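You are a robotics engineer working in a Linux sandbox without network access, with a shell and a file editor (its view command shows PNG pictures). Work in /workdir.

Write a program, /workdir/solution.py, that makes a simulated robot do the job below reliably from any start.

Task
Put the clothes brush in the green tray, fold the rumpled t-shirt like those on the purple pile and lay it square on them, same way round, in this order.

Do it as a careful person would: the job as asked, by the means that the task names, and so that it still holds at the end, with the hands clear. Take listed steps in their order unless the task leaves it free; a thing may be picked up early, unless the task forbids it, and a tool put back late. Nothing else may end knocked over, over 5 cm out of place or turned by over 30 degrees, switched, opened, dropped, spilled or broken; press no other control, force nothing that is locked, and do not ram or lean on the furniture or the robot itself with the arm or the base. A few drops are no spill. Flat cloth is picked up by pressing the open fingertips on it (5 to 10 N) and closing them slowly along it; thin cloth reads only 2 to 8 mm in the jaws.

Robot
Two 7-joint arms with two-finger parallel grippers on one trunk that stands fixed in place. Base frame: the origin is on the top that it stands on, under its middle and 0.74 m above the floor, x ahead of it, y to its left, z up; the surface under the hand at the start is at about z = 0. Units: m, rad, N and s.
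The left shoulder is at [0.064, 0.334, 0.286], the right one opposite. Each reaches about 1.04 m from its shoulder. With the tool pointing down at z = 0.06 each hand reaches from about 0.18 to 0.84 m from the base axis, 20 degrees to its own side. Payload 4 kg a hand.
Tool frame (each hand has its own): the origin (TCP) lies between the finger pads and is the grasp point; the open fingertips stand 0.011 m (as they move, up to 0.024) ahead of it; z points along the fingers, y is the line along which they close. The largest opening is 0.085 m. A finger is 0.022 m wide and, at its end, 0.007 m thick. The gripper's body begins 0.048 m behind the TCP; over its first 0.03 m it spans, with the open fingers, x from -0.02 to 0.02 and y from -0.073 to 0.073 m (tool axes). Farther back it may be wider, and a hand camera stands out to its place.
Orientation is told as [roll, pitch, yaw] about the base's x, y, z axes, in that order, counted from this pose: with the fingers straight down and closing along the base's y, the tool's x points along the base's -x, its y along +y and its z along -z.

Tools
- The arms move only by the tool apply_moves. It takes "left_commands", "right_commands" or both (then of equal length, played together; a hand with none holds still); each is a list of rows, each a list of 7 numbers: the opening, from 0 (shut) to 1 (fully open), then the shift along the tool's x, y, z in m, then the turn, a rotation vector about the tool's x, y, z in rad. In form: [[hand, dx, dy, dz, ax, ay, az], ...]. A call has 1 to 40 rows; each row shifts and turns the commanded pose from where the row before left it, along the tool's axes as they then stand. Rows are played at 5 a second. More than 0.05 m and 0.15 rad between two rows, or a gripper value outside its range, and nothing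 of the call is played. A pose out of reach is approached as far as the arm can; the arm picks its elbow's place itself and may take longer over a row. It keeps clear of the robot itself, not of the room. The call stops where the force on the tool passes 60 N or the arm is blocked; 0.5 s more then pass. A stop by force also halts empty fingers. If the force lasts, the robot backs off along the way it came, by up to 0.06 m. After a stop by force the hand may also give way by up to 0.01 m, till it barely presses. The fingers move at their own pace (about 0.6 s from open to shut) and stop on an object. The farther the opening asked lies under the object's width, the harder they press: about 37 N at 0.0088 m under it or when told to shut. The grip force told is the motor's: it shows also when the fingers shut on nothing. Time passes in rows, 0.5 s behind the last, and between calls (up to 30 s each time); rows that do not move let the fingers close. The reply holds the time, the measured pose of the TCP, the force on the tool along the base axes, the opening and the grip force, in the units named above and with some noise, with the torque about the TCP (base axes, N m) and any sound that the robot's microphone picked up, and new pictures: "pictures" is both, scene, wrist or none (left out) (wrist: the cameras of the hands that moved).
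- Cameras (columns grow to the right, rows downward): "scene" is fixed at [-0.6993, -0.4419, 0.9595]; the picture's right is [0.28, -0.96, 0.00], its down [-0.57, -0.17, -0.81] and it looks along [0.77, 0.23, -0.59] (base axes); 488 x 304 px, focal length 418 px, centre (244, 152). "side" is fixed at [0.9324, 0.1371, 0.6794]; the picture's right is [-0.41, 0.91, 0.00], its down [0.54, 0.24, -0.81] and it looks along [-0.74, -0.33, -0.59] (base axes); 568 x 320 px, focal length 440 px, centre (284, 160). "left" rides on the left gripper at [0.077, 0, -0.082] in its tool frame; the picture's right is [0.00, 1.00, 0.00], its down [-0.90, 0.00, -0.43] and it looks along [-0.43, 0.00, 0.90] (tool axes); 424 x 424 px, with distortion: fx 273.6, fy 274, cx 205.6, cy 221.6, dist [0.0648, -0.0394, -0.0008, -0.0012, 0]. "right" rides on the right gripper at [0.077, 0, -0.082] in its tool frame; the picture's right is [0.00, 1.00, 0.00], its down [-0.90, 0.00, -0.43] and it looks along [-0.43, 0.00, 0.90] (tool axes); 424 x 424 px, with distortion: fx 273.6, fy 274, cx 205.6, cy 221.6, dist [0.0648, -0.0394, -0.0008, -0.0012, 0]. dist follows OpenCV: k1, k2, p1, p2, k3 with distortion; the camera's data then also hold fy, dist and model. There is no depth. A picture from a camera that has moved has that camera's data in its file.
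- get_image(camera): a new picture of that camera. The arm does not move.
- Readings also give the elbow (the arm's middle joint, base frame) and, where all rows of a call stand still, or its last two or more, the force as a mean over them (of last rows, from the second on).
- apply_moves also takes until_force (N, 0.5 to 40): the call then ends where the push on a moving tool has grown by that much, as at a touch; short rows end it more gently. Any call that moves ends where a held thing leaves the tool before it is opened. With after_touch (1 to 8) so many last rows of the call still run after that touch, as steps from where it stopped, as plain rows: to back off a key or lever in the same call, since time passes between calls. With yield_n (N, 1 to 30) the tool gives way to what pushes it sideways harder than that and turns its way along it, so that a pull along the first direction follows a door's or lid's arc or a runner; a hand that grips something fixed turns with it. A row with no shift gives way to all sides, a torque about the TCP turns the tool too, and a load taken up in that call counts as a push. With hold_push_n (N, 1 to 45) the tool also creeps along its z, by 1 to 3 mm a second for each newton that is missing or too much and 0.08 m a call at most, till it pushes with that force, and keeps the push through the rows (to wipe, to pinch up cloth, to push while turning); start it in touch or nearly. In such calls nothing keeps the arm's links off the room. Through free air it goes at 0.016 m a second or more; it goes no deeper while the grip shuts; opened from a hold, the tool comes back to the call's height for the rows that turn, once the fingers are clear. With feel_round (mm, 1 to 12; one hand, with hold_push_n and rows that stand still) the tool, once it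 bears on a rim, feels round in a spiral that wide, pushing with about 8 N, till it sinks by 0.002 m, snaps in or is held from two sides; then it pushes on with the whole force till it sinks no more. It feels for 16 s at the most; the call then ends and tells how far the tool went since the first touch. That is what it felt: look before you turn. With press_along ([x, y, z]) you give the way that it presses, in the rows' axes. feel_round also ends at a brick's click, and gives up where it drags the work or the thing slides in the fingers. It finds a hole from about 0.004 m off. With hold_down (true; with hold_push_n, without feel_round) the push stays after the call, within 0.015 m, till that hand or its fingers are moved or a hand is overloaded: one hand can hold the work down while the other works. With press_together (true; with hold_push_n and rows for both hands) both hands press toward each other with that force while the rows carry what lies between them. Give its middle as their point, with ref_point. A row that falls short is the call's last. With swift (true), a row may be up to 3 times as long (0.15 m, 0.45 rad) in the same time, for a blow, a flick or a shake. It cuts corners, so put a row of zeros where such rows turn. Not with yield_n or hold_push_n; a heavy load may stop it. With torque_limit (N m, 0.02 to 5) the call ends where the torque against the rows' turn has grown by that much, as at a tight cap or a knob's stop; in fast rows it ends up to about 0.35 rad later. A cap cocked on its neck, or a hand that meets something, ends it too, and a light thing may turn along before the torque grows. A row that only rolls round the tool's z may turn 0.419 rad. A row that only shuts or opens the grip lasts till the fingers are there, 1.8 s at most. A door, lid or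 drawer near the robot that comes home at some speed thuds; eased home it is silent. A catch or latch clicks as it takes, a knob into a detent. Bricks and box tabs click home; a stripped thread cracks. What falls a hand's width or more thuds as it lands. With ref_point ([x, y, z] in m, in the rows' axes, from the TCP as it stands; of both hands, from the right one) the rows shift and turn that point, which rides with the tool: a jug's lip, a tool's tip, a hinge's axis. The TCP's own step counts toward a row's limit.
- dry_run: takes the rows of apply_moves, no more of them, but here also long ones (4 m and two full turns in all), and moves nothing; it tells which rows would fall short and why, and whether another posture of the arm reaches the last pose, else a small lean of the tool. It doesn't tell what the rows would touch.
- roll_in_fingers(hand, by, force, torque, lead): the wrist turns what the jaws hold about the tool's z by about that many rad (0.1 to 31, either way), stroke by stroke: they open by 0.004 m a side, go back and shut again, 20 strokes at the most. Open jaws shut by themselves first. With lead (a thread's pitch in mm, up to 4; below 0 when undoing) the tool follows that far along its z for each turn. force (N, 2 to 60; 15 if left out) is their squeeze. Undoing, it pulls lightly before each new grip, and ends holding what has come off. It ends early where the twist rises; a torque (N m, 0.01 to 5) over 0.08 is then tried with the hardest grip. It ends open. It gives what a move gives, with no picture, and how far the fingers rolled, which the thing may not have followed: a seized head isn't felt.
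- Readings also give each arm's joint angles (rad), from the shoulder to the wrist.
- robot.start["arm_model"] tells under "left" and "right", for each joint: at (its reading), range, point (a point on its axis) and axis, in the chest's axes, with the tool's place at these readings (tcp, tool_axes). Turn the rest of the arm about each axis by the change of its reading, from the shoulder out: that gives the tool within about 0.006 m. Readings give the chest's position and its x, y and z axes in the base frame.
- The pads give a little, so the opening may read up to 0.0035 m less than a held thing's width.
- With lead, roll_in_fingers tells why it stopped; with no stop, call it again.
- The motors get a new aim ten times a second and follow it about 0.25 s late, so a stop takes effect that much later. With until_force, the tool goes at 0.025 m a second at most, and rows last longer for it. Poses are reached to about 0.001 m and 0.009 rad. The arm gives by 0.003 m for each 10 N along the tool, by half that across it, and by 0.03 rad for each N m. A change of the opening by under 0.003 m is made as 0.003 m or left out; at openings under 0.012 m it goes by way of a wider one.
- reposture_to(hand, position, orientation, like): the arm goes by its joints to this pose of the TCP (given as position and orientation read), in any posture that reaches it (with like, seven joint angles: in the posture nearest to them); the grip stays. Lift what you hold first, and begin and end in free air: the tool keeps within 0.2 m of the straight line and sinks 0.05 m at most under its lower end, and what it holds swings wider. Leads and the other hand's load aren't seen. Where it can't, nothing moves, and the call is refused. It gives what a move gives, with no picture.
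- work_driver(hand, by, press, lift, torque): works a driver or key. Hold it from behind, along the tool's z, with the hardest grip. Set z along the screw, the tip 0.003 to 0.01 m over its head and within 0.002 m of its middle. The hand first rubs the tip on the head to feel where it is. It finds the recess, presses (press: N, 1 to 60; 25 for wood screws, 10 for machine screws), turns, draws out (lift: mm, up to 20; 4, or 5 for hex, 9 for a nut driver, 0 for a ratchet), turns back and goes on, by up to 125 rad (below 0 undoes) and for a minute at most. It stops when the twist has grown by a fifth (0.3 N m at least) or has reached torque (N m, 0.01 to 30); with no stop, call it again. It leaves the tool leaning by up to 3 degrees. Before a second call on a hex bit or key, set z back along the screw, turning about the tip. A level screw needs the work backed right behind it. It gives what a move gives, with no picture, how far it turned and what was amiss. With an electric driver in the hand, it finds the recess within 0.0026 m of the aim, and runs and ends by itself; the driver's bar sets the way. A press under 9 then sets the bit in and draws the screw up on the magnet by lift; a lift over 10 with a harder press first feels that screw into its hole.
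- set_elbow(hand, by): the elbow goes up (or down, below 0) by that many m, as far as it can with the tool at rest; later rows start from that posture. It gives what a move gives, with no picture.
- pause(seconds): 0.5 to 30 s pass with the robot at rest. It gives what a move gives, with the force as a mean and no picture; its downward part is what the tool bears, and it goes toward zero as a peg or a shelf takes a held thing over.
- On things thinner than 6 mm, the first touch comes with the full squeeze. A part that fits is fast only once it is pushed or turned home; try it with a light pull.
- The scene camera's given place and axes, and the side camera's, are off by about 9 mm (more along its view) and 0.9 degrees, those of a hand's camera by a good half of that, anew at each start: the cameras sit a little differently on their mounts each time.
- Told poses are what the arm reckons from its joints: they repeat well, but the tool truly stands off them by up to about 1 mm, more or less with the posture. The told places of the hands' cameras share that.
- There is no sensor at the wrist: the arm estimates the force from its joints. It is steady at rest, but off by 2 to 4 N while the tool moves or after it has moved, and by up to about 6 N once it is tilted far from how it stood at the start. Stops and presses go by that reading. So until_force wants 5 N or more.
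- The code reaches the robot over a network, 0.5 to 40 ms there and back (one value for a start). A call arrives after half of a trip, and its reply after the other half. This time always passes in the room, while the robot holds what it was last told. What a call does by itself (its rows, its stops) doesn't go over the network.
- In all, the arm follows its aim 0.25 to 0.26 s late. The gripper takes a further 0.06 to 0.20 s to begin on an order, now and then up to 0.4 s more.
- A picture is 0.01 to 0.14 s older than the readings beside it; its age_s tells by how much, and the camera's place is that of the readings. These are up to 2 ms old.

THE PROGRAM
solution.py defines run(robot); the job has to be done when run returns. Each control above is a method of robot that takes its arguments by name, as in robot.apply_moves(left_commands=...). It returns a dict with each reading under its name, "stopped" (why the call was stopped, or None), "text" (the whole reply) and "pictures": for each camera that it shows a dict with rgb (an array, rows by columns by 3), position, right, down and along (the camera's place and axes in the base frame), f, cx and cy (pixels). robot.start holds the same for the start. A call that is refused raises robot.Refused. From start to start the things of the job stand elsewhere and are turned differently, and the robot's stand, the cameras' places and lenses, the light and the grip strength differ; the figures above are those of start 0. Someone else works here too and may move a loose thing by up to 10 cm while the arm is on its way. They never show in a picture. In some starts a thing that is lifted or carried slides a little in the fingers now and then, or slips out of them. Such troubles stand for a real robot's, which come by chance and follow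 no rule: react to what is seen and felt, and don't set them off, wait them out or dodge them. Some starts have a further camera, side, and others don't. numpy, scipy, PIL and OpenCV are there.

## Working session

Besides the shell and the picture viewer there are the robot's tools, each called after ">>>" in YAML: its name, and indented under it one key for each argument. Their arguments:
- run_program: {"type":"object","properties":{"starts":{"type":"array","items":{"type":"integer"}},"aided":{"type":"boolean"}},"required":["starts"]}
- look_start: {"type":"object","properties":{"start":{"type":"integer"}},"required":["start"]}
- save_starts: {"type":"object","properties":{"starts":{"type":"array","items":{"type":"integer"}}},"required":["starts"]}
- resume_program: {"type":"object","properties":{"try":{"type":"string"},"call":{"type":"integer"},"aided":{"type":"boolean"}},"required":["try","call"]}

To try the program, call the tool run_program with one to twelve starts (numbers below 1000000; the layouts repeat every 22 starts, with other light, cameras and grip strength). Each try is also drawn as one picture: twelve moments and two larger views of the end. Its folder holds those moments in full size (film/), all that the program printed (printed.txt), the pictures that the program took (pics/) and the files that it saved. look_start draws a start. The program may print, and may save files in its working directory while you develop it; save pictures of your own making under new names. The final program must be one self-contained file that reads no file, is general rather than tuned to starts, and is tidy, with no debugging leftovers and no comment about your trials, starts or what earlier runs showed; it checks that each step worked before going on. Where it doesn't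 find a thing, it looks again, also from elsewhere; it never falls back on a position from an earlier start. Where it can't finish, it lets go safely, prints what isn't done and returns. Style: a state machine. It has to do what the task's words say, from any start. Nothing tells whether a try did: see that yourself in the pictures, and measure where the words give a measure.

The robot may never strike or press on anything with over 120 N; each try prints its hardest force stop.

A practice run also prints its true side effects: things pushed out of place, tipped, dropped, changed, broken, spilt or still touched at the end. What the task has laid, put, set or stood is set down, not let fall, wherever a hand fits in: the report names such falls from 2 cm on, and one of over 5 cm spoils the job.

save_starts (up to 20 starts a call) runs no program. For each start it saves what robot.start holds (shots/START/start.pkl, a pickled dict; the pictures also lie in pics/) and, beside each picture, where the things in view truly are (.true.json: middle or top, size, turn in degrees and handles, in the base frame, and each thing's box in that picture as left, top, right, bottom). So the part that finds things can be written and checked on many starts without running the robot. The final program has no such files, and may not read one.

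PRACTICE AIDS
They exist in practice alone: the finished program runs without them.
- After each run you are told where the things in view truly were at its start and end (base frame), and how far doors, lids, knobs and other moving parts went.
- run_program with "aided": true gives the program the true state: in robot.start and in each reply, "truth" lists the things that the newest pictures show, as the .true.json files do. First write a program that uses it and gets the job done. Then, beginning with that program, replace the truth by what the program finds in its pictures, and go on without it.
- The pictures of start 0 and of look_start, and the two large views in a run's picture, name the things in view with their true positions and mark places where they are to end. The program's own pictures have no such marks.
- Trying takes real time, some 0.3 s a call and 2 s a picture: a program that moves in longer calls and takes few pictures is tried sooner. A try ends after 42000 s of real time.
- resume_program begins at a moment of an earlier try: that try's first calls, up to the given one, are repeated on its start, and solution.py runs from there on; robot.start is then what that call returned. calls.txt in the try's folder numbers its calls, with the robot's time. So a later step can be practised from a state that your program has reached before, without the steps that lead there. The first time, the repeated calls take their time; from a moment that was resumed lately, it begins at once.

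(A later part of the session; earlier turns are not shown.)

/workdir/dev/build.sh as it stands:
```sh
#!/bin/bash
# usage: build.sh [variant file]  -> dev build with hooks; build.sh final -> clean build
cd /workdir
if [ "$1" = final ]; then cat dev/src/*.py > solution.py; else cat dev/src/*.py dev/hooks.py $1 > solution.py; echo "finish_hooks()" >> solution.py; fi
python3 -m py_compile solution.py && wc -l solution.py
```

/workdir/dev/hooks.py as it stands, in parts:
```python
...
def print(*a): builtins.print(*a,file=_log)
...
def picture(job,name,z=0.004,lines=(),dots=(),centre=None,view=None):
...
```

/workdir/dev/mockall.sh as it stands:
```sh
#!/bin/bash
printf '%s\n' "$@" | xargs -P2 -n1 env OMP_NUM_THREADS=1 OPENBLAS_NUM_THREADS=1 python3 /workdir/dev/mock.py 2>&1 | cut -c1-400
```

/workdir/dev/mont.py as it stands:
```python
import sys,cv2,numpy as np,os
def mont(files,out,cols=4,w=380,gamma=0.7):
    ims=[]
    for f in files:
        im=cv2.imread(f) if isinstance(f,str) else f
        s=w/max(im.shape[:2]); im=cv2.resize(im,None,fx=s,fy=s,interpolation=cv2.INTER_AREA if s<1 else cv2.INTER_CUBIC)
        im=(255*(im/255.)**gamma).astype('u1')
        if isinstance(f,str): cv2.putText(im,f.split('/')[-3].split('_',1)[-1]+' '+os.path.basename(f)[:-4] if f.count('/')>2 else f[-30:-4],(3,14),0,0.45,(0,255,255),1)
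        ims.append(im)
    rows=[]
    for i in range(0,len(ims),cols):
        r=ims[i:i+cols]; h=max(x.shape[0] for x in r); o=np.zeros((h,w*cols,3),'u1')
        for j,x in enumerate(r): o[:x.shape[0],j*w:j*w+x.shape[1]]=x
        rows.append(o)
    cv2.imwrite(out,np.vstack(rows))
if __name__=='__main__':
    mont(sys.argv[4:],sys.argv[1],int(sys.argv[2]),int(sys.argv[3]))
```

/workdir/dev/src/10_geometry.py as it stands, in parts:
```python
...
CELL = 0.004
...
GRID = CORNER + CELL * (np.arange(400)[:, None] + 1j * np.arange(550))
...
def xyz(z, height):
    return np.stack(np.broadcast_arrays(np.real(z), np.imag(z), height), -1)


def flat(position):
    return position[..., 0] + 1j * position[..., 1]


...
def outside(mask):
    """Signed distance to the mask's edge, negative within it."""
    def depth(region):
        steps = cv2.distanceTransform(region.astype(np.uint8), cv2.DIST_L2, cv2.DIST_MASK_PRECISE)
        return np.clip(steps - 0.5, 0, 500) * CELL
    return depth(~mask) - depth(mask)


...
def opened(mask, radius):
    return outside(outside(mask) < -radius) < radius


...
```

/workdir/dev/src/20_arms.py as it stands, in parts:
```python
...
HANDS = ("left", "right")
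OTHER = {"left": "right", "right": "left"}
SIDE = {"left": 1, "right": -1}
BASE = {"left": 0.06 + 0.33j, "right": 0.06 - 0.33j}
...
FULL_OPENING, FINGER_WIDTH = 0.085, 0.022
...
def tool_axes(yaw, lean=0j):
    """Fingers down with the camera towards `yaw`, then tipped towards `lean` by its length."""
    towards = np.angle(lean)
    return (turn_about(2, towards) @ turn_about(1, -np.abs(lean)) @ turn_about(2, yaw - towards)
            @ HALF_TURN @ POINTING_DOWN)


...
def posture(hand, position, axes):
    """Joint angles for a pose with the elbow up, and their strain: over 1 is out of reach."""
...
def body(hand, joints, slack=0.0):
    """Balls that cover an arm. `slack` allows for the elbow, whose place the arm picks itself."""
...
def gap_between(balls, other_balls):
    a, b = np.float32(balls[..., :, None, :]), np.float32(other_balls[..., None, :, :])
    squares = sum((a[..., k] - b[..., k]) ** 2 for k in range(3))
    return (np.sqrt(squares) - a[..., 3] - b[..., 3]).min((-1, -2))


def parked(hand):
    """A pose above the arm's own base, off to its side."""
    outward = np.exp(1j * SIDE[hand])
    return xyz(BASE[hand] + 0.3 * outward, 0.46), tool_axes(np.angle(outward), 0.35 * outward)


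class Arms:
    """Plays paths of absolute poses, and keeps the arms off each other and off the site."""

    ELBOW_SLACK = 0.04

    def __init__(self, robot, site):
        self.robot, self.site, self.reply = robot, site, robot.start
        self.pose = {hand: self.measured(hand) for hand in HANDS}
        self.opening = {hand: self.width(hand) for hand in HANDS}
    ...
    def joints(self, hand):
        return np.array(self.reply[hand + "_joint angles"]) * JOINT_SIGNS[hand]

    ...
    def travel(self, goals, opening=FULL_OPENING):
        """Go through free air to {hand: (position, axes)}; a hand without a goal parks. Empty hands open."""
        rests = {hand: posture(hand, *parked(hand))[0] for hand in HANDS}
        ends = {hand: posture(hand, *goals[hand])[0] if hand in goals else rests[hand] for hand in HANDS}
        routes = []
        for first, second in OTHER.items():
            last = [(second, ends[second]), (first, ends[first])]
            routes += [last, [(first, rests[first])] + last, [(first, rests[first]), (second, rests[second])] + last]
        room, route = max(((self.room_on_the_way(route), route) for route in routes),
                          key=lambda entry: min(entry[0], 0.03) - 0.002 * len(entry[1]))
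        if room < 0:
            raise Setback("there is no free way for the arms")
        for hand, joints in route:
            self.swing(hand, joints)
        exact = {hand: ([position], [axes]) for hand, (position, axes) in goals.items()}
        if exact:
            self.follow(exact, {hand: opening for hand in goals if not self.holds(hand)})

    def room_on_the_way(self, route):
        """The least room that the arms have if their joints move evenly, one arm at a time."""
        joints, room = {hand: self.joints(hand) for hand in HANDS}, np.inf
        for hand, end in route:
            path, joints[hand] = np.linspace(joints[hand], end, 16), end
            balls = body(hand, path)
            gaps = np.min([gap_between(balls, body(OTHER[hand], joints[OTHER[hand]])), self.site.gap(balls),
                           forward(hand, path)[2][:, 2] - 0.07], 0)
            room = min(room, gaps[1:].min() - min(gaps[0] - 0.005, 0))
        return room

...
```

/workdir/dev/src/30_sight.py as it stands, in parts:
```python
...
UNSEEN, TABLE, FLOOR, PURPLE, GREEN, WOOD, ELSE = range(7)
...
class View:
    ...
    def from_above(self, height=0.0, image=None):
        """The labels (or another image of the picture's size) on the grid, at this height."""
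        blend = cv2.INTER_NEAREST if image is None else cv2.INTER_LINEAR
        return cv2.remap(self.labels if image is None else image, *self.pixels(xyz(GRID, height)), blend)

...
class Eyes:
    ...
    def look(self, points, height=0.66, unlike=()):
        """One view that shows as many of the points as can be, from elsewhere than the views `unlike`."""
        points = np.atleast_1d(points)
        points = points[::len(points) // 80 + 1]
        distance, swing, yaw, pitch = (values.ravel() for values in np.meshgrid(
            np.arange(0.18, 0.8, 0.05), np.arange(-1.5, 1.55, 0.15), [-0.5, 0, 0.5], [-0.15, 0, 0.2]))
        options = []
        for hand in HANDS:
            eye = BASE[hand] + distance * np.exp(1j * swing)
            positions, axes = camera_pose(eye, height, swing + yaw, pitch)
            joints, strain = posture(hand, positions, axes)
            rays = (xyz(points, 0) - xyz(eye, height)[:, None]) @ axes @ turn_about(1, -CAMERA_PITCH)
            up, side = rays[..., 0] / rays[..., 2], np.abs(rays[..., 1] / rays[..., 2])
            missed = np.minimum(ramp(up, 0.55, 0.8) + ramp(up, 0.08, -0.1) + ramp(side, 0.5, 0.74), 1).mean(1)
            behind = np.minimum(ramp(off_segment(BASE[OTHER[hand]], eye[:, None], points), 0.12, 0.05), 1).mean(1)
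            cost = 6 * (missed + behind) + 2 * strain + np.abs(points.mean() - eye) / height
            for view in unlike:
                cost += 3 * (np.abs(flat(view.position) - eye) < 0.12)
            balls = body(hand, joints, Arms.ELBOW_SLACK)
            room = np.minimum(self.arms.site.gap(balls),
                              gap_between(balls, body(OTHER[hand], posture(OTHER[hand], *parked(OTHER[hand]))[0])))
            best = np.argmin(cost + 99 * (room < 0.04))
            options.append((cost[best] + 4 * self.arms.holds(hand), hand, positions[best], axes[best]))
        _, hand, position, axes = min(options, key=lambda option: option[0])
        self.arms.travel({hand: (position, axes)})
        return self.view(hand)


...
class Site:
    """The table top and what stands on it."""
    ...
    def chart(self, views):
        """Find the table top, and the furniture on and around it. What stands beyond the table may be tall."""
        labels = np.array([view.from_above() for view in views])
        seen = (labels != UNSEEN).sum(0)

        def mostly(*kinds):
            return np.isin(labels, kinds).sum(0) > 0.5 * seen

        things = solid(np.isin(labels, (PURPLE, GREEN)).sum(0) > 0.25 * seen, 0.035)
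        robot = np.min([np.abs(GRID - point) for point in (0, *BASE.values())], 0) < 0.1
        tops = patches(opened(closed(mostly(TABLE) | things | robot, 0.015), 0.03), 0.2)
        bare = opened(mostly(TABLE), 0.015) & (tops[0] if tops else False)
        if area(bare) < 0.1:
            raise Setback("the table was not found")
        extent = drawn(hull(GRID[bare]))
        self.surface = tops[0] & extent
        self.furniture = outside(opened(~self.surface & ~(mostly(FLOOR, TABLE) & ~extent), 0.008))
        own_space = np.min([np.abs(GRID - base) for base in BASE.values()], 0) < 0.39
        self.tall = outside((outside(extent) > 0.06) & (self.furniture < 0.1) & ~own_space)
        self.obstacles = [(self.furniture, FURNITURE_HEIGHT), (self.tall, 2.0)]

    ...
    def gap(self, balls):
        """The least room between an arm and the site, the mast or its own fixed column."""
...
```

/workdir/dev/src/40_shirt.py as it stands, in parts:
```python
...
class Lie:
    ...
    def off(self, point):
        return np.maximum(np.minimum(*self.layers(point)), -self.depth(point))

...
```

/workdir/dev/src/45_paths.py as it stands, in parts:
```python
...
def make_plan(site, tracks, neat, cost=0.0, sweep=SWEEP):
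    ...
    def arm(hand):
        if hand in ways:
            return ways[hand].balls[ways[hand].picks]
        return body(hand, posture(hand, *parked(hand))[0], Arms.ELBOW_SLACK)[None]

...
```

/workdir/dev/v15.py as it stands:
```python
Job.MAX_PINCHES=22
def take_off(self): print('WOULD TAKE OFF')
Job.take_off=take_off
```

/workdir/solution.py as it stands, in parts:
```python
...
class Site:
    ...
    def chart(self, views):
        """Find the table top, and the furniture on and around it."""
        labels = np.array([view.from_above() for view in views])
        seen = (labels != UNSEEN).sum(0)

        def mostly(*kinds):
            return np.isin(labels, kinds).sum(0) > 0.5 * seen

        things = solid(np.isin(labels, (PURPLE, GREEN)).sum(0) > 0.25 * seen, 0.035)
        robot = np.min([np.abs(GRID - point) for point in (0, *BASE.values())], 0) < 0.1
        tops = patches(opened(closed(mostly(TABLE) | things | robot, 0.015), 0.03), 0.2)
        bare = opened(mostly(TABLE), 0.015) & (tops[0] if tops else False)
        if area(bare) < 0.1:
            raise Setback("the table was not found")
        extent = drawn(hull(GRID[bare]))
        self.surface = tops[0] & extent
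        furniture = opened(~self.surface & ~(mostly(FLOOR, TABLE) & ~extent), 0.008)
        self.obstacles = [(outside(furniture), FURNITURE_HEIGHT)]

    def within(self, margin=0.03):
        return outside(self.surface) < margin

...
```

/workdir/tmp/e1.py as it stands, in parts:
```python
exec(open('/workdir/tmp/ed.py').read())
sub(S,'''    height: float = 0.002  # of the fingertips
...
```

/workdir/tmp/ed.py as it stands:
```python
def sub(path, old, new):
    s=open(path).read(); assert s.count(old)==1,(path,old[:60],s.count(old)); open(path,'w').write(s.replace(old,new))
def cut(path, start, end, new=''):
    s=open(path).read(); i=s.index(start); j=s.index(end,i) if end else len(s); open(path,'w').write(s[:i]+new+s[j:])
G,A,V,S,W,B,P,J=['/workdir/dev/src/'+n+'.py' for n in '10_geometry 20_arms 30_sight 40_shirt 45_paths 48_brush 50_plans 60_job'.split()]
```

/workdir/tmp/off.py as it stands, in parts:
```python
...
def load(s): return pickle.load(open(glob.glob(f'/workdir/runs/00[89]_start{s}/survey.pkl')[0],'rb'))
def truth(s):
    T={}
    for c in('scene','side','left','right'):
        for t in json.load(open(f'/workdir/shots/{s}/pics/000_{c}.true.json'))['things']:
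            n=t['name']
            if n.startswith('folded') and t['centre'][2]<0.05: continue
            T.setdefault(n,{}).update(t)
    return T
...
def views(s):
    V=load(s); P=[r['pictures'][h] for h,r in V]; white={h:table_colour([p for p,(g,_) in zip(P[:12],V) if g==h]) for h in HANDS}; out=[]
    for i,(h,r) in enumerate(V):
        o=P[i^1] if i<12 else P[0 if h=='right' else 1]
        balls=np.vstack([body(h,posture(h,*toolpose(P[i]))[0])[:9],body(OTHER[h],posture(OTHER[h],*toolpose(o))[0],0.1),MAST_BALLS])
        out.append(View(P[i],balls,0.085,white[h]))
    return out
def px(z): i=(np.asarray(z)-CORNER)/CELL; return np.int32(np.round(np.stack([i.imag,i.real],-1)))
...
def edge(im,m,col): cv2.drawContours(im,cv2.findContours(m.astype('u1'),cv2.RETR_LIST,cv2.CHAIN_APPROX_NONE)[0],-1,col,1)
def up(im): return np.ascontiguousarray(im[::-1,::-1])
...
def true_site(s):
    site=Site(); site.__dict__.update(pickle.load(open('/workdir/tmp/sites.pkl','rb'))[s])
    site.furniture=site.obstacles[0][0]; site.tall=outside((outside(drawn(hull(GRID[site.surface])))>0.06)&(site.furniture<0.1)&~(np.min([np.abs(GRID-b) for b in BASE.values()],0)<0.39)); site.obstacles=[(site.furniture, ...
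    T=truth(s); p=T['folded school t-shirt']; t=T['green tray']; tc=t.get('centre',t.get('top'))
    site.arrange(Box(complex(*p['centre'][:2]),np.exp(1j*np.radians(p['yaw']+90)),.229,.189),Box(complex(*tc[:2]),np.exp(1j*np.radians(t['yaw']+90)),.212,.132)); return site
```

```bash
cd /workdir && cat dev/mock.py; dev/build.sh dev/v15.py; time dev/mockall.sh 0 2 5 6
```

```text
# geometric stand-in for robot and cloth: checks logic, row limits, reach and clearances
import sys,os,pickle,json,copy,glob,builtins,traceback
s=int(sys.argv[1]); d=f'/workdir/tmp/m_start{s}'; os.makedirs(d,exist_ok=True); os.chdir(d)
for f in glob.glob('*'): os.remove(f)
sys.path.insert(0,'/workdir'); import importlib.util
spec=importlib.util.spec_from_file_location('sol','/workdir/solution.py'); sol=importlib.util.module_from_spec(spec); sys.modules['sol']=sol; spec.loader.exec_module(sol); globals().update({k:v for k,v in vars(sol).items() if not k.startswith('__')})
rng=np.random.default_rng(s); L=s%22; SLIP=float(os.environ.get('SLIP',0))
S=pickle.load(open('/workdir/tmp/sites_plain.pkl','rb'))[L]
class Mock:
    class Refused(Exception): pass
    def __init__(m):
        m.start=pickle.load(open(f'/workdir/shots/{L}/start.pkl','rb')); m.st={k:v for k,v in m.start.items() if k!='pictures'}; m.st['text']=''
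        m.p={h:np.array(m.st[h+'_position']) for h in HANDS}; m.R={h:Rotation.from_euler('xyz',m.st[h+'_orientation']).as_matrix()@POINTING_DOWN for h in HANDS}
        m.pile=Box(*S['pile'],0.229,0.189); m.tray=Box(*S['tray'],0.21,0.13); m.brush=Box(*S['brush'],0.15,0.042); m.bz=0.096; m.bh=None
        m.own=GRID[OFF_SHIRT<0]; m.pos=S['heap']+0.12*unit(m.own-MIDDLE)*np.abs(np.sin(m.own.real*17+m.own.imag*11))*(0.8+0.2*np.cos(3*np.angle(m.own-MIDDLE))); m.face=-np.ones(len(m.own)); m.layer=np.zeros(len(m.own)); m.z=0.004; m.folds=0
        m.held={}; m.path={}; m.sq={h:complex(*rng.normal(0,0.007,2)) for h in HANDS}; print('true squint',{h:np.round(v*1e3,1) for h,v in m.sq.items()})
        tex=cv2.GaussianBlur(rng.normal(size=GRID.shape),(0,0),2)*20; bg=np.where(S['surface'][...,None],[160,150,130],np.where(S['furniture'][...,None],[110,60,25],[140,105,65]))+tex[...,None]; m.bg=bg.clip(0,255).astype('u1')
        m.print=at(EMBLEM.mask(),m.own)&((m.own.imag<0.268)|(rng.random(len(m.own))<0.35)); m.bad=0
    def apply_moves(m,swift=False,until_force=None,**kw):
        hs=[h for h in HANDS if h+'_commands' in kw]; n=len(kw[hs[0]+'_commands']); assert 0<n<=40 and all(len(kw[h+'_commands'])==n for h in hs); m.st['stopped']=None
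        for i in range(n):
            Q={}
            for h in hs:
                r=kw[h+'_commands'][i]; k=3 if swift else 1
                assert 0<=r[0]<=1 and np.linalg.norm(r[1:4])<=0.05*k and np.linalg.norm(r[4:])<=0.15*k,(h,i,r,swift)
                m.p[h]=m.p[h]+m.R[h]@r[1:4]; m.R[h]=m.R[h]@Rotation.from_rotvec(r[4:]).as_matrix()
                q,c=posture(h,m.p[h],m.R[h]); old=np.array(m.st[h+'_joint angles'])*JOINT_SIGNS[h]; q[6]+=2*np.pi*np.round((old[6]-q[6])/2/np.pi)
                if c>1.6 and m.st['t']>3 or abs(q[6])>3.05 or m.p[h][2]<0.017: print('BAD pose',h,np.round(m.p[h],3),np.round(q,2),c); m.bad+=1
                m.st[h+'_joint angles']=q*JOINT_SIGNS[h]; m.grip(h,r[0]*0.085)
            g=gap_between(*[body(h,np.array(m.st[h+'_joint angles'])*JOINT_SIGNS[h]) for h in HANDS])
            if g<0.01: print('BAD gap',g); m.bad+=1
            if m.held and rng.random()<SLIP and all(m.p[h][2]>0.06 for h in m.held):
                h=list(m.held)[0]; del m.held[h]; m.st[h+'_grip_width']=0.; m.st['stopped']='slip'; m.folds=0; m.pos=flat(m.p[h])+0.1*unit(m.own-MIDDLE)*np.abs(np.sin(m.own.real*17+m.own.imag*11)); break
        for h in hs: m.st[h+'_position']=m.p[h].tolist(); m.st[h+'_orientation']=Rotation.from_matrix(m.R[h]@POINTING_DOWN.T).as_euler('xyz').tolist()
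        if m.held and all(m.open[h] for h in m.held): m.drop()
        m.st['t']+=0.5+0.2*n; return dict(m.st)
    def reposture_to(m,hand,position,orientation,like):
        q=np.array(like)*JOINT_SIGNS[hand]; path=np.linspace(np.array(m.st[hand+'_joint angles'])*JOINT_SIGNS[hand],q,12)
        g=gap_between(body(hand,path),body(OTHER[hand],np.array(m.st[OTHER[hand]+'_joint angles'])*JOINT_SIGNS[OTHER[hand]])).min()
        if g<0.005 or abs(q[6])>3.05: print('BAD reposture',g,q); m.bad+=1
        m.p[hand]=np.array(position); m.R[hand]=Rotation.from_euler('xyz',orientation).as_matrix()@POINTING_DOWN
        m.st.update({hand+'_position':position,hand+'_orientation':orientation,hand+'_joint angles':like,'stopped':None}); m.st['t']+=3; return dict(m.st)
    open={}
    def grip(m,h,w):
        p=m.p[h]; was=m.st[h+'_grip_width']; m.open[h]=w>0.02; p=p+0.01*m.R[h][:,2]*[1,1,0]; yaw=np.angle(flat(m.R[h][:,1]))
        if m.bh==h:
            m.brush=replace(m.brush,centre=flat(p),along=1j*np.exp(1j*yaw)); m.bz=p[2]+0.009
            if w>0.045: m.bh=None; m.bz=0.038
            else: w=0.0416
        elif w<0.04<was and abs(flat(p)-m.brush.centre)<0.02 and abs(p[2]-m.bz)<0.02: m.bh=h; w=0.0416
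        if w<0.003:
            k=np.abs(m.pos-flat(p))<0.012
            if h not in m.held and p[2]<0.06+m.z and k.any() and was>0.003: m.held[h]=np.flatnonzero(k)[np.argmin(np.abs(m.pos[k]-flat(p)))]; m.path[h]=[]
            if h in m.held: w=0.005; m.path[h].append((flat(p),p[2],yaw))
        m.st[h+'_grip_width']=w
    def drop(m):
        P={h:np.array(m.path[h]) for h in m.held}; H_=dict(m.held); m.held={}; h=list(P)[0]; a=P[h]; top=a[:,1].real.max(); end=a[-1,0]
        if top<0.045: return
        far=a[np.abs(a[:,0]-end)>0.05]; back=unit(far[-1,0]-end) if len(far) else 1
        if len(P)==2: (l0,l1),(r0,r1)=[P[h][[0,-1],0] for h in HANDS]; own=m.own[list(H_.values())]
        if len(P)==2 and (np.abs(np.abs(own.real)-0.082)<0.025).all() and abs(own[0].imag-own[1].imag)>0.3 or m.folds==2 and len(P)==2:
            E=unit(l1-r1); rel=(m.pos-(l0+r0)/2)*E/unit(l0-r0); k=dot(back,rel)<0
            rel[k]=mirror(rel[k],0,E); m.face[k]*=-1; m.layer[k]=2*m.layer.min()-1-m.layer[k]; m.folds+=1; m.pos=(l1+r1)/2+rel
            if m.folds==3: m.z=0.074; m.pos=m.pos-0.02*back
        elif len(P)==1:
            r=m.own-m.own[H_[h]]; m.pos=end+back*(np.abs(r)+1j*0.07*np.sin(4*np.angle(r))*np.minimum(np.abs(r)/0.2,1)*np.minimum((np.abs(r).max()-np.abs(r))/0.1+0.2,1)); m.face=np.sign(np.cos(4*np.angle(r))); m.layer=np.angle(r); m.folds=0; m.z=0.004
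        else:
            l,r=m.own[H_['left']],m.own[H_['right']]; A,B=P['left'][-1,0],P['right'][-1,0]; w=(m.own-(l+r)/2)/unit(l-r); E=unit(A-B); sd=np.sign(cross(E,back))
            v=w.imag*np.sign(w.imag.mean()); v=np.where(v.min()>-0.06,v,np.abs(v))
            m.pos=(A+B)/2-0.015*back+E*w.real*np.clip(abs(A-B)/abs(l-r),0,1)+1j*E*sd*v; m.face=sd*np.where(v==w.imag,1,-1); m.layer=np.sign(w.imag); m.folds=0
    def get_image(m,camera):
        R=m.R[camera]; p=dict(m.start['pictures'][camera]); c,sn=np.cos(CAMERA_PITCH),np.sin(CAMERA_PITCH); p.update(position=m.p[camera]+R@CAMERA_IN_TOOL,right=R[:,1],down=R@[-c,0,-sn],along=R@[-sn,0,c])
        e=m.sq[camera]; al=p['along']+e.real*p['right']-e.imag*p['down']; al/=np.linalg.norm(al); ri=np.cross(p['down'],al); ri/=np.linalg.norm(ri); v=View.__new__(View); v.picture=p; v.position=p['position']; v.axes=np.array([ri,np.cross(al,ri),al])
        K=np.array([[p['f'],0,p['cx']],[0,p['fy'],p['cy']],[0,0,1.]]); n=cv2.undistortPoints(np.stack(np.meshgrid(np.arange(424.),np.arange(424.)),-1).reshape(-1,1,2),K,np.array(p['dist']))[:,0]
        d=np.c_[n,np.ones(len(n))]@v.axes; z=(flat(v.position-d*v.position[2]/np.minimum(d[:,2:],-0.01))-CORNER)/CELL
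        im=cv2.remap(m.bg,np.float32(z.imag).reshape(424,424),np.float32(z.real).reshape(424,424),cv2.INTER_LINEAR,borderValue=(140,105,65))
        def px(z,h): return np.int32(np.round(np.stack(v.pixels(xyz(z,h)),-1)*8))
        def vis(z,h): return (xyz(np.mean(z),h)-v.position)@v.axes[2]>0.08
        def prism(z,lo,hi,col):
            for h in np.linspace(lo,hi,6):
                if vis(z,h): cv2.fillPoly(im,[px(spaced(z,60),h)],col,cv2.LINE_AA,3)
        def cloth():
            r=274*0.0032/max(v.position[2]-m.z,0.1)*8; o=np.argsort(m.layer,kind='stable')
            for q,w in zip(px(m.pos[o],m.z).tolist(),(m.print&(m.face>0))[o]): cv2.circle(im,q,int(r),(160,145,135) if w else (75,22,60),-1,8,3)
        prism(m.tray.corners(),0,0.025,(35,90,35))
        if m.z<0.05: cloth()
        prism(m.pile.centre+m.pile.along*PILE_OUTLINE,0,0.06,(75,22,60)); prism(Box(m.pile.centre-0.06*m.pile.along,m.pile.along,0.02,0.12).corners(),0.06,0.06,(160,145,135))
        if m.z>=0.05: cloth()
        prism(m.brush.corners(),m.bz-0.01,m.bz,(190,125,52))
        p['rgb']=(im+rng.normal(0,2,im.shape)).clip(0,255).astype('u1'); return {'pictures':{camera:p},'stopped':None}
m=Mock()
try: sol.run(m)
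except Exception: builtins.print(traceback.format_exc()[-900:])
log=open('log.txt').read().split('\n'); ab={'draw_out':'D','open_strip':'O','spread':'S','fold_first':'F','fold_second':'G','take_off':'X','stack':'T'}
own=(m.pos-m.pile.centre)/m.pile.along; neck=own[np.abs(m.own-0.4j)<0.01].mean()
builtins.print(s,'t%.0f'%m.st['t'],'bad',m.bad,' '.join(ab.get(l.split()[2],l.split()[2][7:])+l.split()[3] for l in log if l.startswith('picture') and len(l.split())>3),'|',[l[:60] for l in log if ': ' in l and not l.startswith((' ','true'))][:4],log[-2][:20],'neck %.3f %.3f'%(neck.real,neck.imag))
2007 solution.py
2 t159 bad 0 D0.7 D0.9 O1.5 | ['inspect: there is no free way for the arms', 'inspect: there is no free way for the arms', 'inspect: there is no free way for the arms', 'inspect: there is no free way for the arms'] Not done: fold the t neck 0.060 0.230
5 t349 bad 0 D0.9 D0.9 O3.7 shsh15.7 hehe11.5 F4.8 G0.9 T2.4 | ['check_stack: there is no free way for the arms', 'check_stack: there is no free way for the arms', 'check_stack: there is no free way for the arms', 'check_stack: there is no free way for the arms'] Not done: lay it on  neck 0.095 -0.004
6 t234 bad 0 D0.7 D0.8 O2.5 slsl19.8 hehe18.2 | ['inspect: there is no free way for the arms', 'inspect: there is no free way for the arms', 'inspect: there is no free way for the arms', 'inspect: there is no free way for the arms'] Not done: fold the t neck 0.227 0.466
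0 t192 bad 0 D1.0 D0.6 O1.8 shsh8.2 slsl8.7 shsh9.0 slsl9.5 shsh9.0 slsl9.5 shsh9.0 slsl9.5 shsh9.0 slsl9.5 shsh9.0 slsl9.5 shsh9.0 slsl9.5 shsh9.0 slsl9.5 shsh9.0 slsl9.5 shsh9.0 slsl9.5 | ['inspect: there is no free way for the arms', 'spread: there is no free way for the arms', 'spread: there is no free way for the arms', 'spread: there is no free way for the arms'] Not done: fold the t neck -0
real	1m53.196s
user	2m56.600s
sys	0m16.746s
```

```bash
cd /workdir && python3 dev/mont.py tmp/a.png 4 420 tmp/w/sp_0[0-9].png tmp/w/sp_1[0-4].png tmp/w/sp_19.png
```

```text
(no output)
```

View /workdir/tmp/a.png

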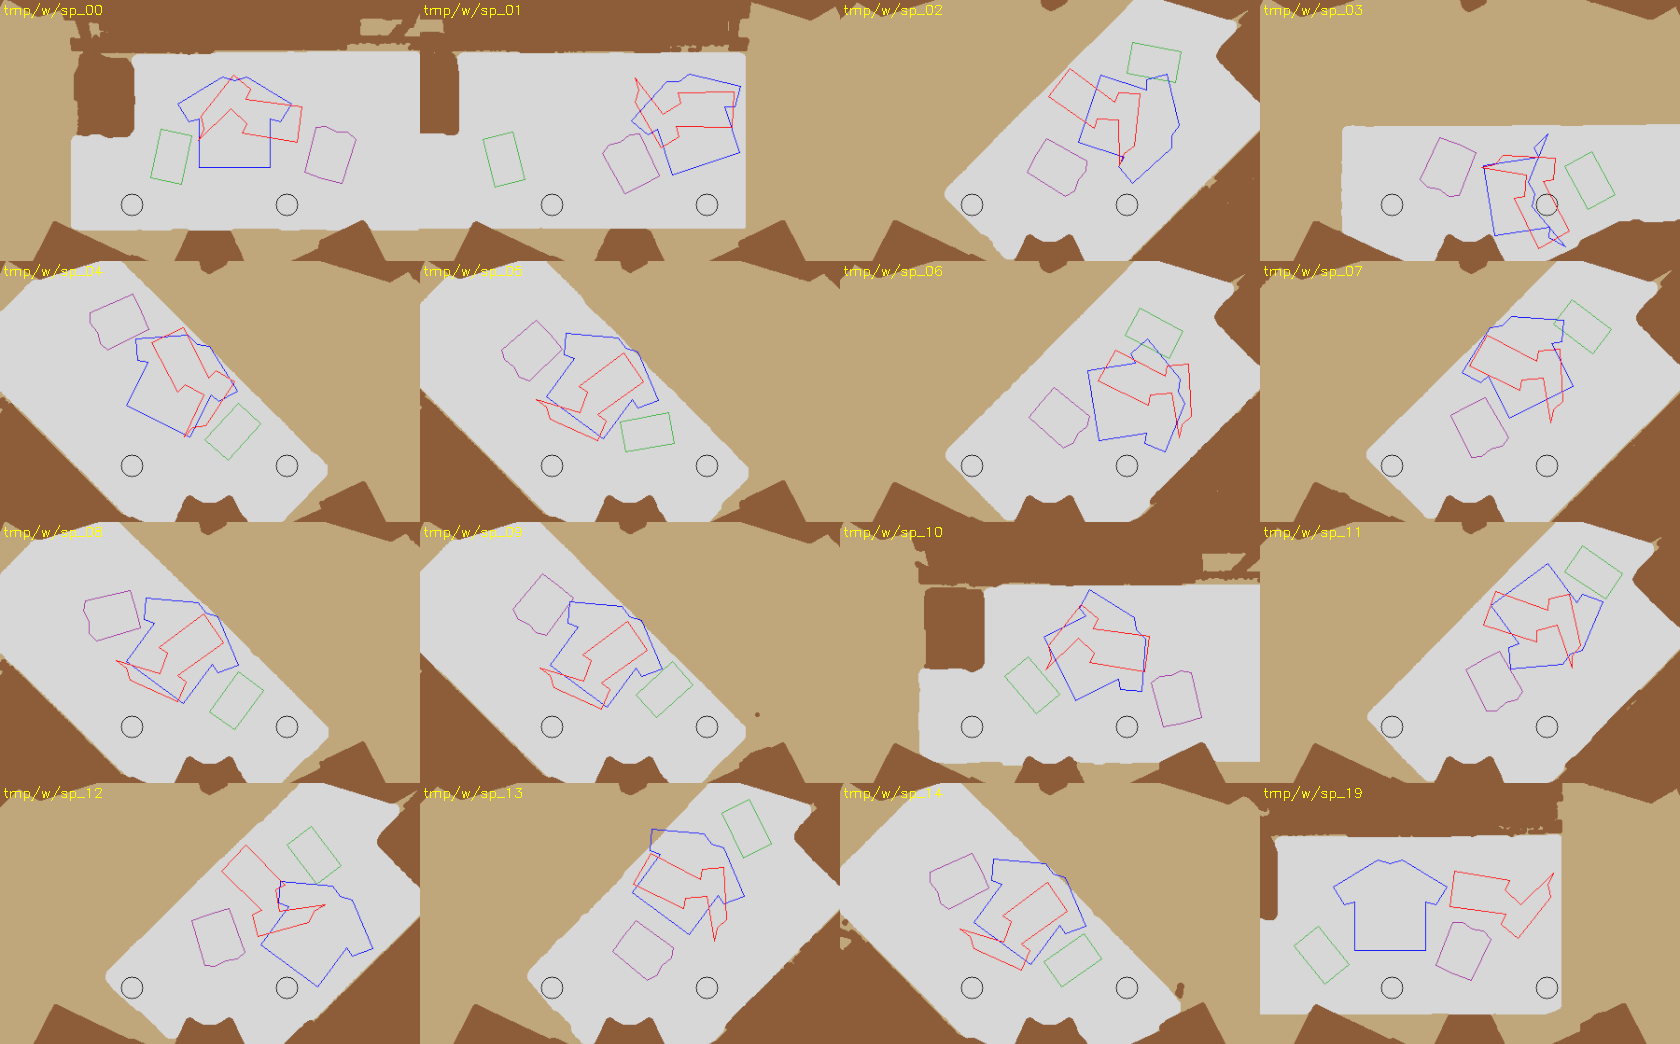

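```bash
cd /workdir && cat > dev/vdbg.py <<'E'
_tr=Arms.travel
def travel(self,goals,opening=FULL_OPENING):
    try: return _tr(self,goals,opening)
    except Setback as e:
        if 'free way' in str(e):
            pickle.dump((self.site.__dict__,{h:self.joints(h) for h in HANDS},goals),open('stuck.pkl','wb')); raise SystemExit
        raise
Arms.travel=travel
E
dev/build.sh dev/vdbg.py; time dev/mockall.sh 2 0 6 5; cat > tmp/t_stuck.py <<'E'
exec(open('/workdir/tmp/off.py').read())
class U(pickle.Unpickler):
    def find_class(s,m,n): return globals()[n] if m=='sol' else super().find_class(m,n)
ims=[]
for s in sys.argv[1:]:
    d,J,goals=U(open(f'/workdir/tmp/m_start{s}/stuck.pkl','rb')).load(); site=Site(); site.__dict__.update(d)
    im=np.where(site.surface[...,None],[200,200,200],[90,140,170]).astype('u1'); im[site.furniture<0]=(30,60,110); im[site.tall<0]//=2
    for h in HANDS:
        rest=posture(h,*parked(h))[0]; end=posture(h,*goals[h])[0] if h in goals else rest
        for a,b,n in((J[h],end,'direct'),(J[h],rest,'to rest'),(rest,end,'from rest')):
            B=body(h,np.linspace(a,b,16)); print(s,h,n,np.round(site.gap(B)*1e3).astype(int))
        print(J[h],end)
        for q,col in((J[h],(0,0,255)),(end,(255,0,0))):
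            for b in body(h,q): cv2.circle(im,px(flat(b)).tolist(),int(b[3]/CELL),col,1)
    ims.append(up(im))
mont(ims,'/workdir/tmp/a.png',2,700,0.7)
E
python3 tmp/t_stuck.py 2 0 6 5
```

```text
2012 solution.py
2 left direct [ 78  -1 -23 -13   9  39  80 139 197 222 230 246 241 206 162 134]
2 left to rest [ 78  -1 -23 -13   9  39  80 139 197 222 230 246 241 206 162 134]
2 left from rest [134 134 134 134 134 134 134 134 134 134 134 134 134 134 134 134]
[-0.696  0.933 -0.     0.917 -0.006  1.065  1.046] [ 1.    -0.276  0.     1.654 -0.     1.413  0.   ]
2 right direct [ 99 130 163 198 237 246 248 248 250 249 250 247 244 240 238 230]
2 right to rest [ 99 122 146 170 192 179 168 157 148 140 134 129 124 115 114 113]
2 right from rest [113 127 140 155 172 178 183 188 193 198 204 209 215 220 225 230]
[-0.667  0.841 -0.     1.102  0.181  1.302  1.003] [-0.15  -0.197 -0.     1.246  0.     1.797 -0.   ]
0 left direct [ 95 101 115 103  86  53  31  19   8   2  -3  -4   5  16  18  51]
0 left to rest [ 95 101 115 103  86  53  31  19   8   2  -3  -4   5  16  18  51]
0 left from rest [51 51 51 51 51 51 51 51 51 51 51 51 51 51 51 51]
[-0.441  0.722 -0.     1.328 -0.     1.092  0.973] [ 1.    -0.276  0.     1.654 -0.     1.413  0.   ]
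0 right direct [ 46  69  85  96 112 128 152 171 191 211 231 244 243 243 243 243]
0 right to rest [ 46  73 104 128 151 167 191 215 243 252 248 243 238 216 187 159]
0 right from rest [159 163 168 173 180 187 195 203 211 219 227 236 238 240 241 243]
[ 0.026  0.752  0.     1.283 -0.224  1.09  -1.6  ] [ 0.3   -0.197  0.     1.246 -0.     1.797  0.   ]
6 left direct [ 27 -30 -28 -27  -9  28  88 148 171 190 208 246 240 208 165 136]
6 left to rest [ 27 -30 -28 -27  -9  28  88 148 171 190 208 246 240 208 165 136]
6 left from rest [136 136 136 136 136 136 136 136 136 136 136 136 136 136 136 136]
[-0.658  0.914 -0.     1.054 -0.022  0.672  0.332] [ 1.    -0.276  0.     1.654 -0.     1.413  0.   ]
6 right direct [ 93 116 132 143 152 166 180 194 208 225 245 245 245 246 246 243]
6 right to rest [ 93 111 145 169 184 184 192 204 222 225 208 183 160 141 124 118]
6 right from rest [118 129 140 158 174 191 211 231 239 241 239 241 241 242 243 243]
[-0.178  1.075 -0.     0.651  0.196  1.111  0.721] [-0.15   0.157 -0.     0.902  0.     1.786 -0.   ]
5 left direct [130 145 160 175 189 203 217 230 243 249 248 248 245 244 245 243]
5 left to rest [130 156 181 205 228 223 211 202 188 178 166 152 141 124 112 105]
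5 left from rest [105 116 128 146 162 181 200 223 232 237 239 240 241 242 243 243]
[ 0.429  0.823  0.     0.992 -0.458  1.472 -0.2  ] [-0.065  0.001 -0.     1.606  0.199  1.313 -0.745]
5 right direct [137 100  26 -27 -16  18  64 116 179 208 235 244 239 216 164 131]
5 right to rest [137 100  26 -27 -16  18  64 116 179 208 235 244 239 216 164 131]
5 right from rest [131 131 131 131 131 131 131 131 131 131 131 131 131 131 131 131]
[0.829 0.829 0.    1.017 0.2   0.768 0.014] [-1.    -0.276 -0.     1.654  0.     1.413 -0.   ]
real	0m47.533s
user	1m17.516s
sys	0m5.506s
```

View /workdir/tmp/a.png

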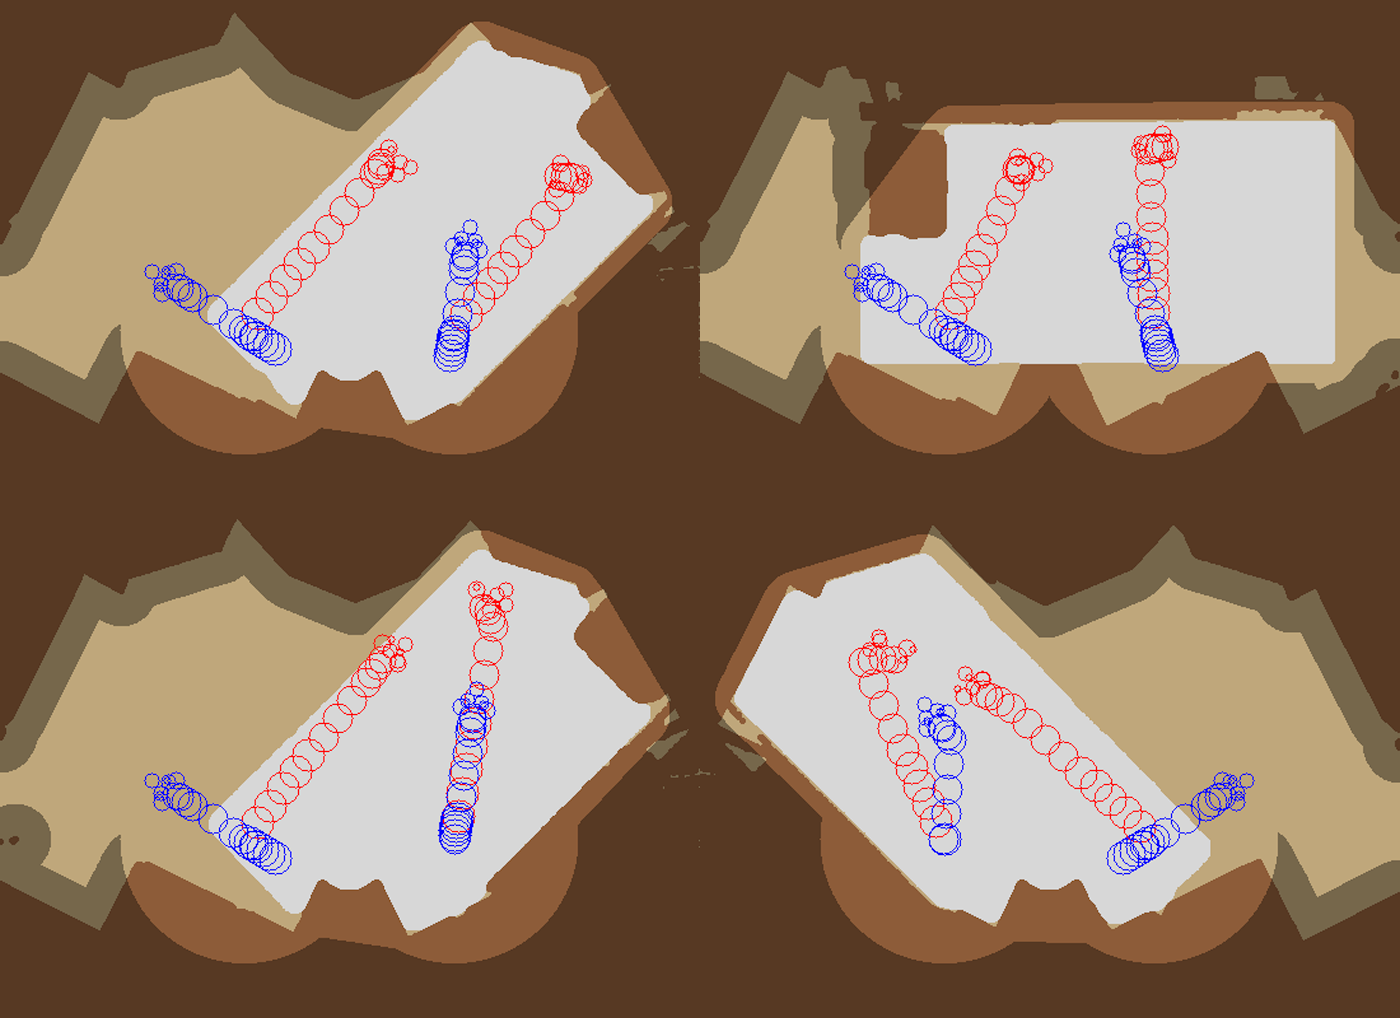

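```bash
cd /workdir && cat > tmp/e2.py <<'E'
exec(open('/workdir/tmp/ed.py').read())
sub(V,'''        self.furniture = outside(opened(~self.surface & ~(mostly(FLOOR, TABLE) & ~extent), 0.008))
        own_space = np.min([np.abs(GRID - base) for base in BASE.values()], 0) < 0.39
        self.tall = outside((outside(extent) > 0.06) & (self.furniture < 0.1) & ~own_space)
''','''        furniture = opened(~self.surface & ~(mostly(FLOOR, TABLE) & ~extent), 0.008)
        own_space = np.min([np.abs(GRID - base) for base in BASE.values()], 0) < 0.42
        beyond = (outside(extent) > 0.06) & (outside(opened(furniture & (seen > 0), 0.012)) < 0.1)
        self.furniture, self.tall = outside(furniture), outside(beyond & ~own_space)
''')
sub(A,'''        room, route = max(((self.room_on_the_way(route), route) for route in routes),''','''        room, route = max(((self.room_on_the_way(route), route) for route in map(self.round_the_site, routes)),''')
sub(A,'''    def room_on_the_way(self, route):''','''    def round_the_site(self, route):
        """The route with the arm drawn in for each leg that would otherwise sweep over something."""
        joints, legs = {hand: self.joints(hand) for hand in HANDS}, []
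        for hand, end in route:
            gaps = self.site.gap(body(hand, np.linspace(joints[hand], end, 16)))
            if gaps.min() < min(gaps[0], gaps[-1], 0.02) - 0.005:
                legs += [(hand, np.append(swing, RESTS[hand][1:])) for swing in (joints[hand][0], end[0])]
            legs.append((hand, end))
            joints[hand] = end
        return legs

    def room_on_the_way(self, route):''')
cut(A,'def parked(hand):','class Arms:','''def parked(hand):
    """A posture above the arm's own base, off to its side."""
    outward = np.exp(1j * SIDE[hand])
    return posture(hand, xyz(BASE[hand] + 0.3 * outward, 0.46), tool_axes(np.angle(outward), 0.35 * outward))[0]


RESTS = {hand: parked(hand) for hand in HANDS}


''')
sub(A,'''        rests = {hand: posture(hand, *parked(hand))[0] for hand in HANDS}
''','')
s=open(A).read().replace('rests[','RESTS['); open(A,'w').write(s)
sub(V,'''            room = np.minimum(self.arms.site.gap(balls),
                              gap_between(balls, body(OTHER[hand], posture(OTHER[hand], *parked(OTHER[hand]))[0])))''','''            room = np.minimum(self.arms.site.gap(balls), gap_between(balls, body(OTHER[hand], RESTS[OTHER[hand]])))''')
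sub(W,'body(hand, posture(hand, *parked(hand))[0], Arms.ELBOW_SLACK)','body(hand, RESTS[hand], Arms.ELBOW_SLACK)')
E
python3 tmp/e2.py; grep -n "parked" dev/src/*.py dev/hooks.py; cat > tmp/t_tall.py <<'E'
exec(open('/workdir/tmp/off.py').read())
ims=[]; out={}
for s in range(22):
    V=views(s); site=Site(); site.chart(V[:12]); out[s]=dict(site.__dict__)
    rgb=np.zeros(GRID.shape+(3,),'u1')
    for v in V[:12]:
        k=(v.from_above()!=UNSEEN)&(rgb.sum(-1)==0); rgb[k]=v.from_above(0,v.picture['rgb'])[k][:,::-1]
    edge(rgb,site.tall<0,(0,0,255)); edge(rgb,site.furniture<0,(255,0,0))
    if s in(0,1,2,3,4,10,12,14,19): ims.append(up(rgb))
pickle.dump(out,open('/workdir/tmp/sites2.pkl','wb'))
mont(ims,'/workdir/tmp/a.png',3,550,0.7)
E
python3 tmp/t_tall.py
```

```text
dev/src/20_arms.py:116:def parked(hand):
dev/src/20_arms.py:122:RESTS = {hand: parked(hand) for hand in HANDS}
```

View /workdir/tmp/a.png

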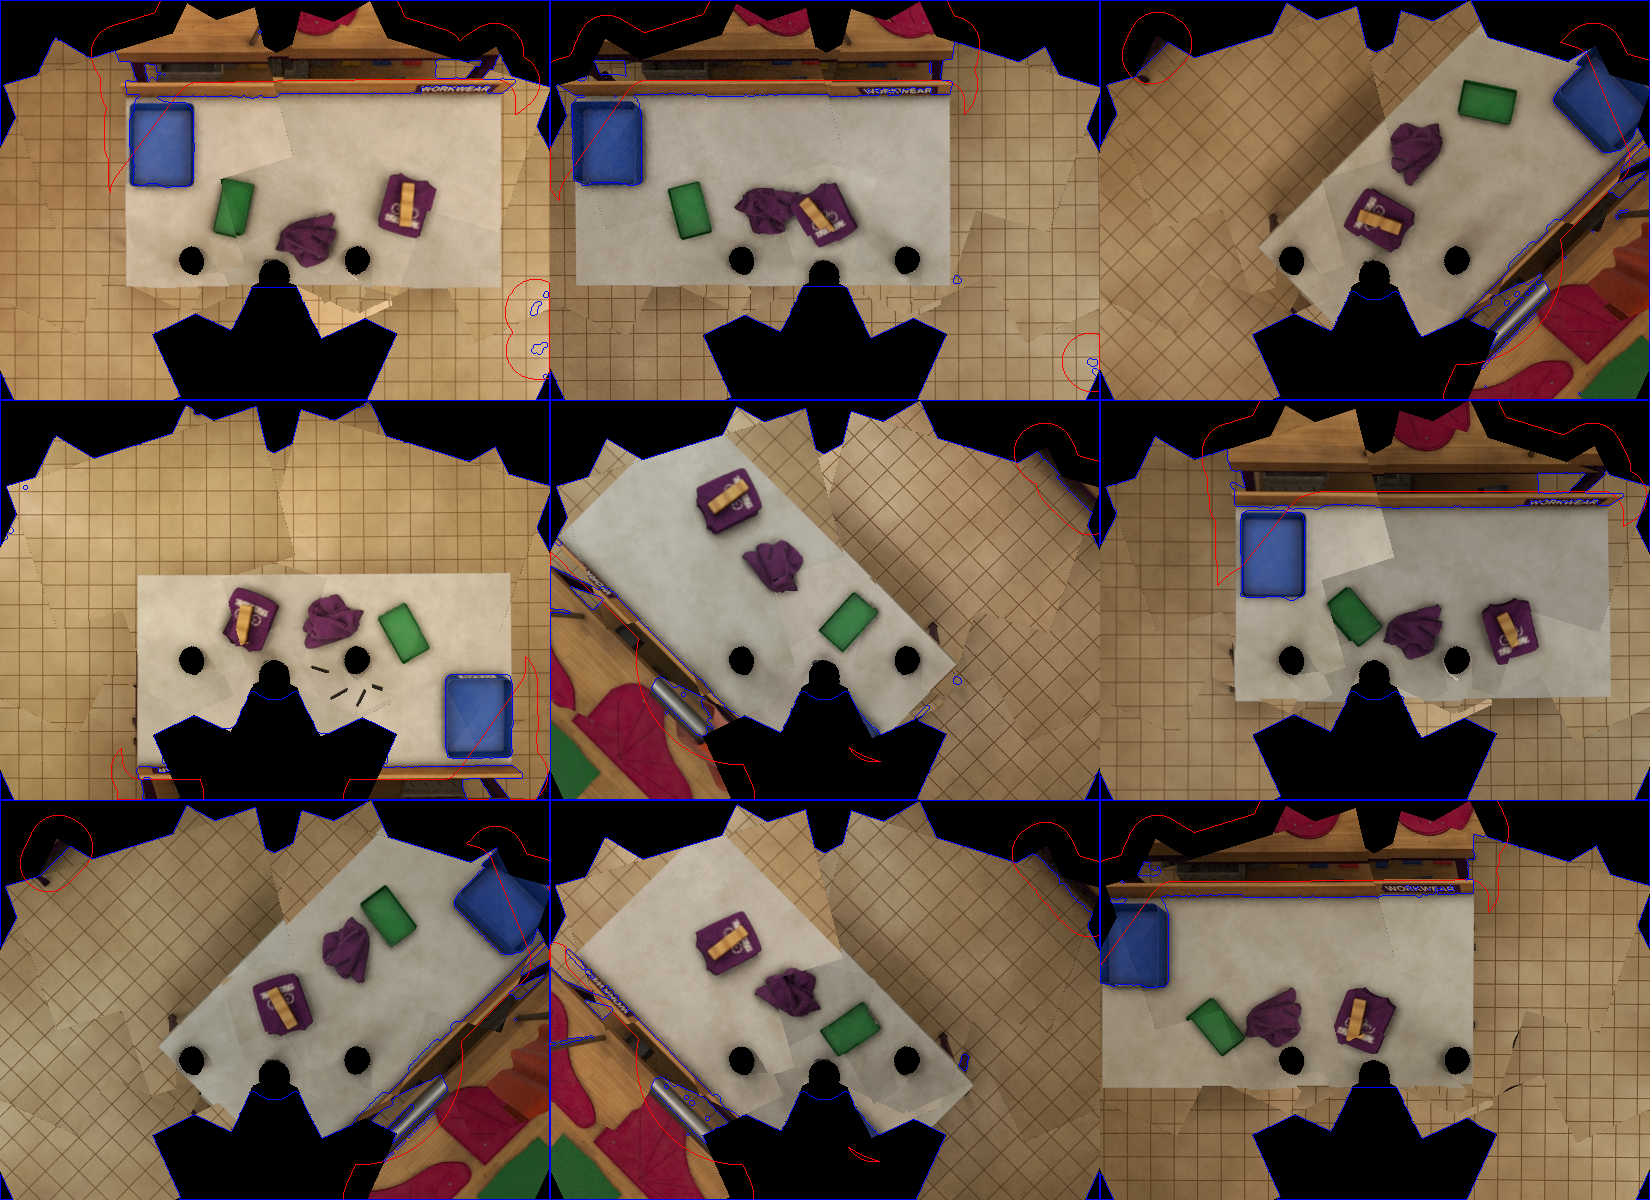

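```bash
cd /workdir && python3 - <<'E'
exec(open('/workdir/tmp/ed.py').read())
cut('/workdir/tmp/off.py',"    site=Site(); site.__dict__.update(pickle","    T=truth(s); p=","    site=Site(); site.__dict__.update(pickle.load(open('/workdir/tmp/sites2.pkl','rb'))[s])\n")
E
dev/build.sh dev/v15.py; time dev/mockall.sh 0 2 5 6 1 12 14 10
```

```text
2020 solution.py
0 t319 bad 0 D1.0 D0.6 O1.8 shsh8.2 hehe6.1 F3.3 G0.3 T2.1 | [] Done. neck 0.096 -0.003
2 t330 bad 0 D0.7 D0.8 O1.5 hehe15.7 hehe12.2 F8.8 G0.2 T3.1 | ['Not done: lay it on the pile'] Not done: lay it on  neck 0.109 -0.002
5 t351 bad 2 D0.9 D0.9 O3.4 shsh13.7 hehe10.6 F7.9 G0.5 T2.0 | [] Done. neck 0.095 -0.006
1 t327 bad 0 D0.8 D0.5 O1.4 shsh13.2 hehe11.5 F6.1 G0.4 T1.9 | [] Done. neck 0.094 -0.007
6 t726 bad 1 D0.7 D0.7 O2.3 hesl17.9 hehe12.7 hehe12.7 hehe13.5 hehe14.2 hehe14.3 hehe14.3 hehe14.2 hehe14.3 hehe14.3 hehe14.3 hehe14.3 hehe14.2 hehe14.3 hehe14.3 hehe14.2 hehe14.3 hehe14.3 hehe14.3 hehe14.2 | ['Not done: fold the t-shirt; lay it on the pile'] Not done: fold the t neck -0.210 0.301
14 t298 bad 0 D0.9 D0.9 O5.0 hesl14.5 F7.5 G0.4 T2.3 | [] Done. neck 0.097 -0.005
10 t341 bad 0 D0.5 D0.4 O2.3 hehe12.9 hehe10.9 F5.6 G0.5 T4.1 | [] Done. neck 0.093 -0.006
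12 t746 bad 0 D0.8 D1.1 O2.6 slsl20.6 hehe19.3 hehe19.7 hehe20.5 hehe21.3 hehe21.3 hehe21.3 hehe21.3 hehe21.3 hehe21.3 hehe21.3 hehe21.3 hehe21.3 hehe21.3 hehe21.3 hehe21.3 hehe21.3 hehe21.3 hehe21.3 hehe21.3 | ['Not done: fold the t-shirt; lay it on the pile'] Not done: fold the t neck -0.339 0.183
real	4m41.543s
user	7m14.001s
sys	0m39.158s
```

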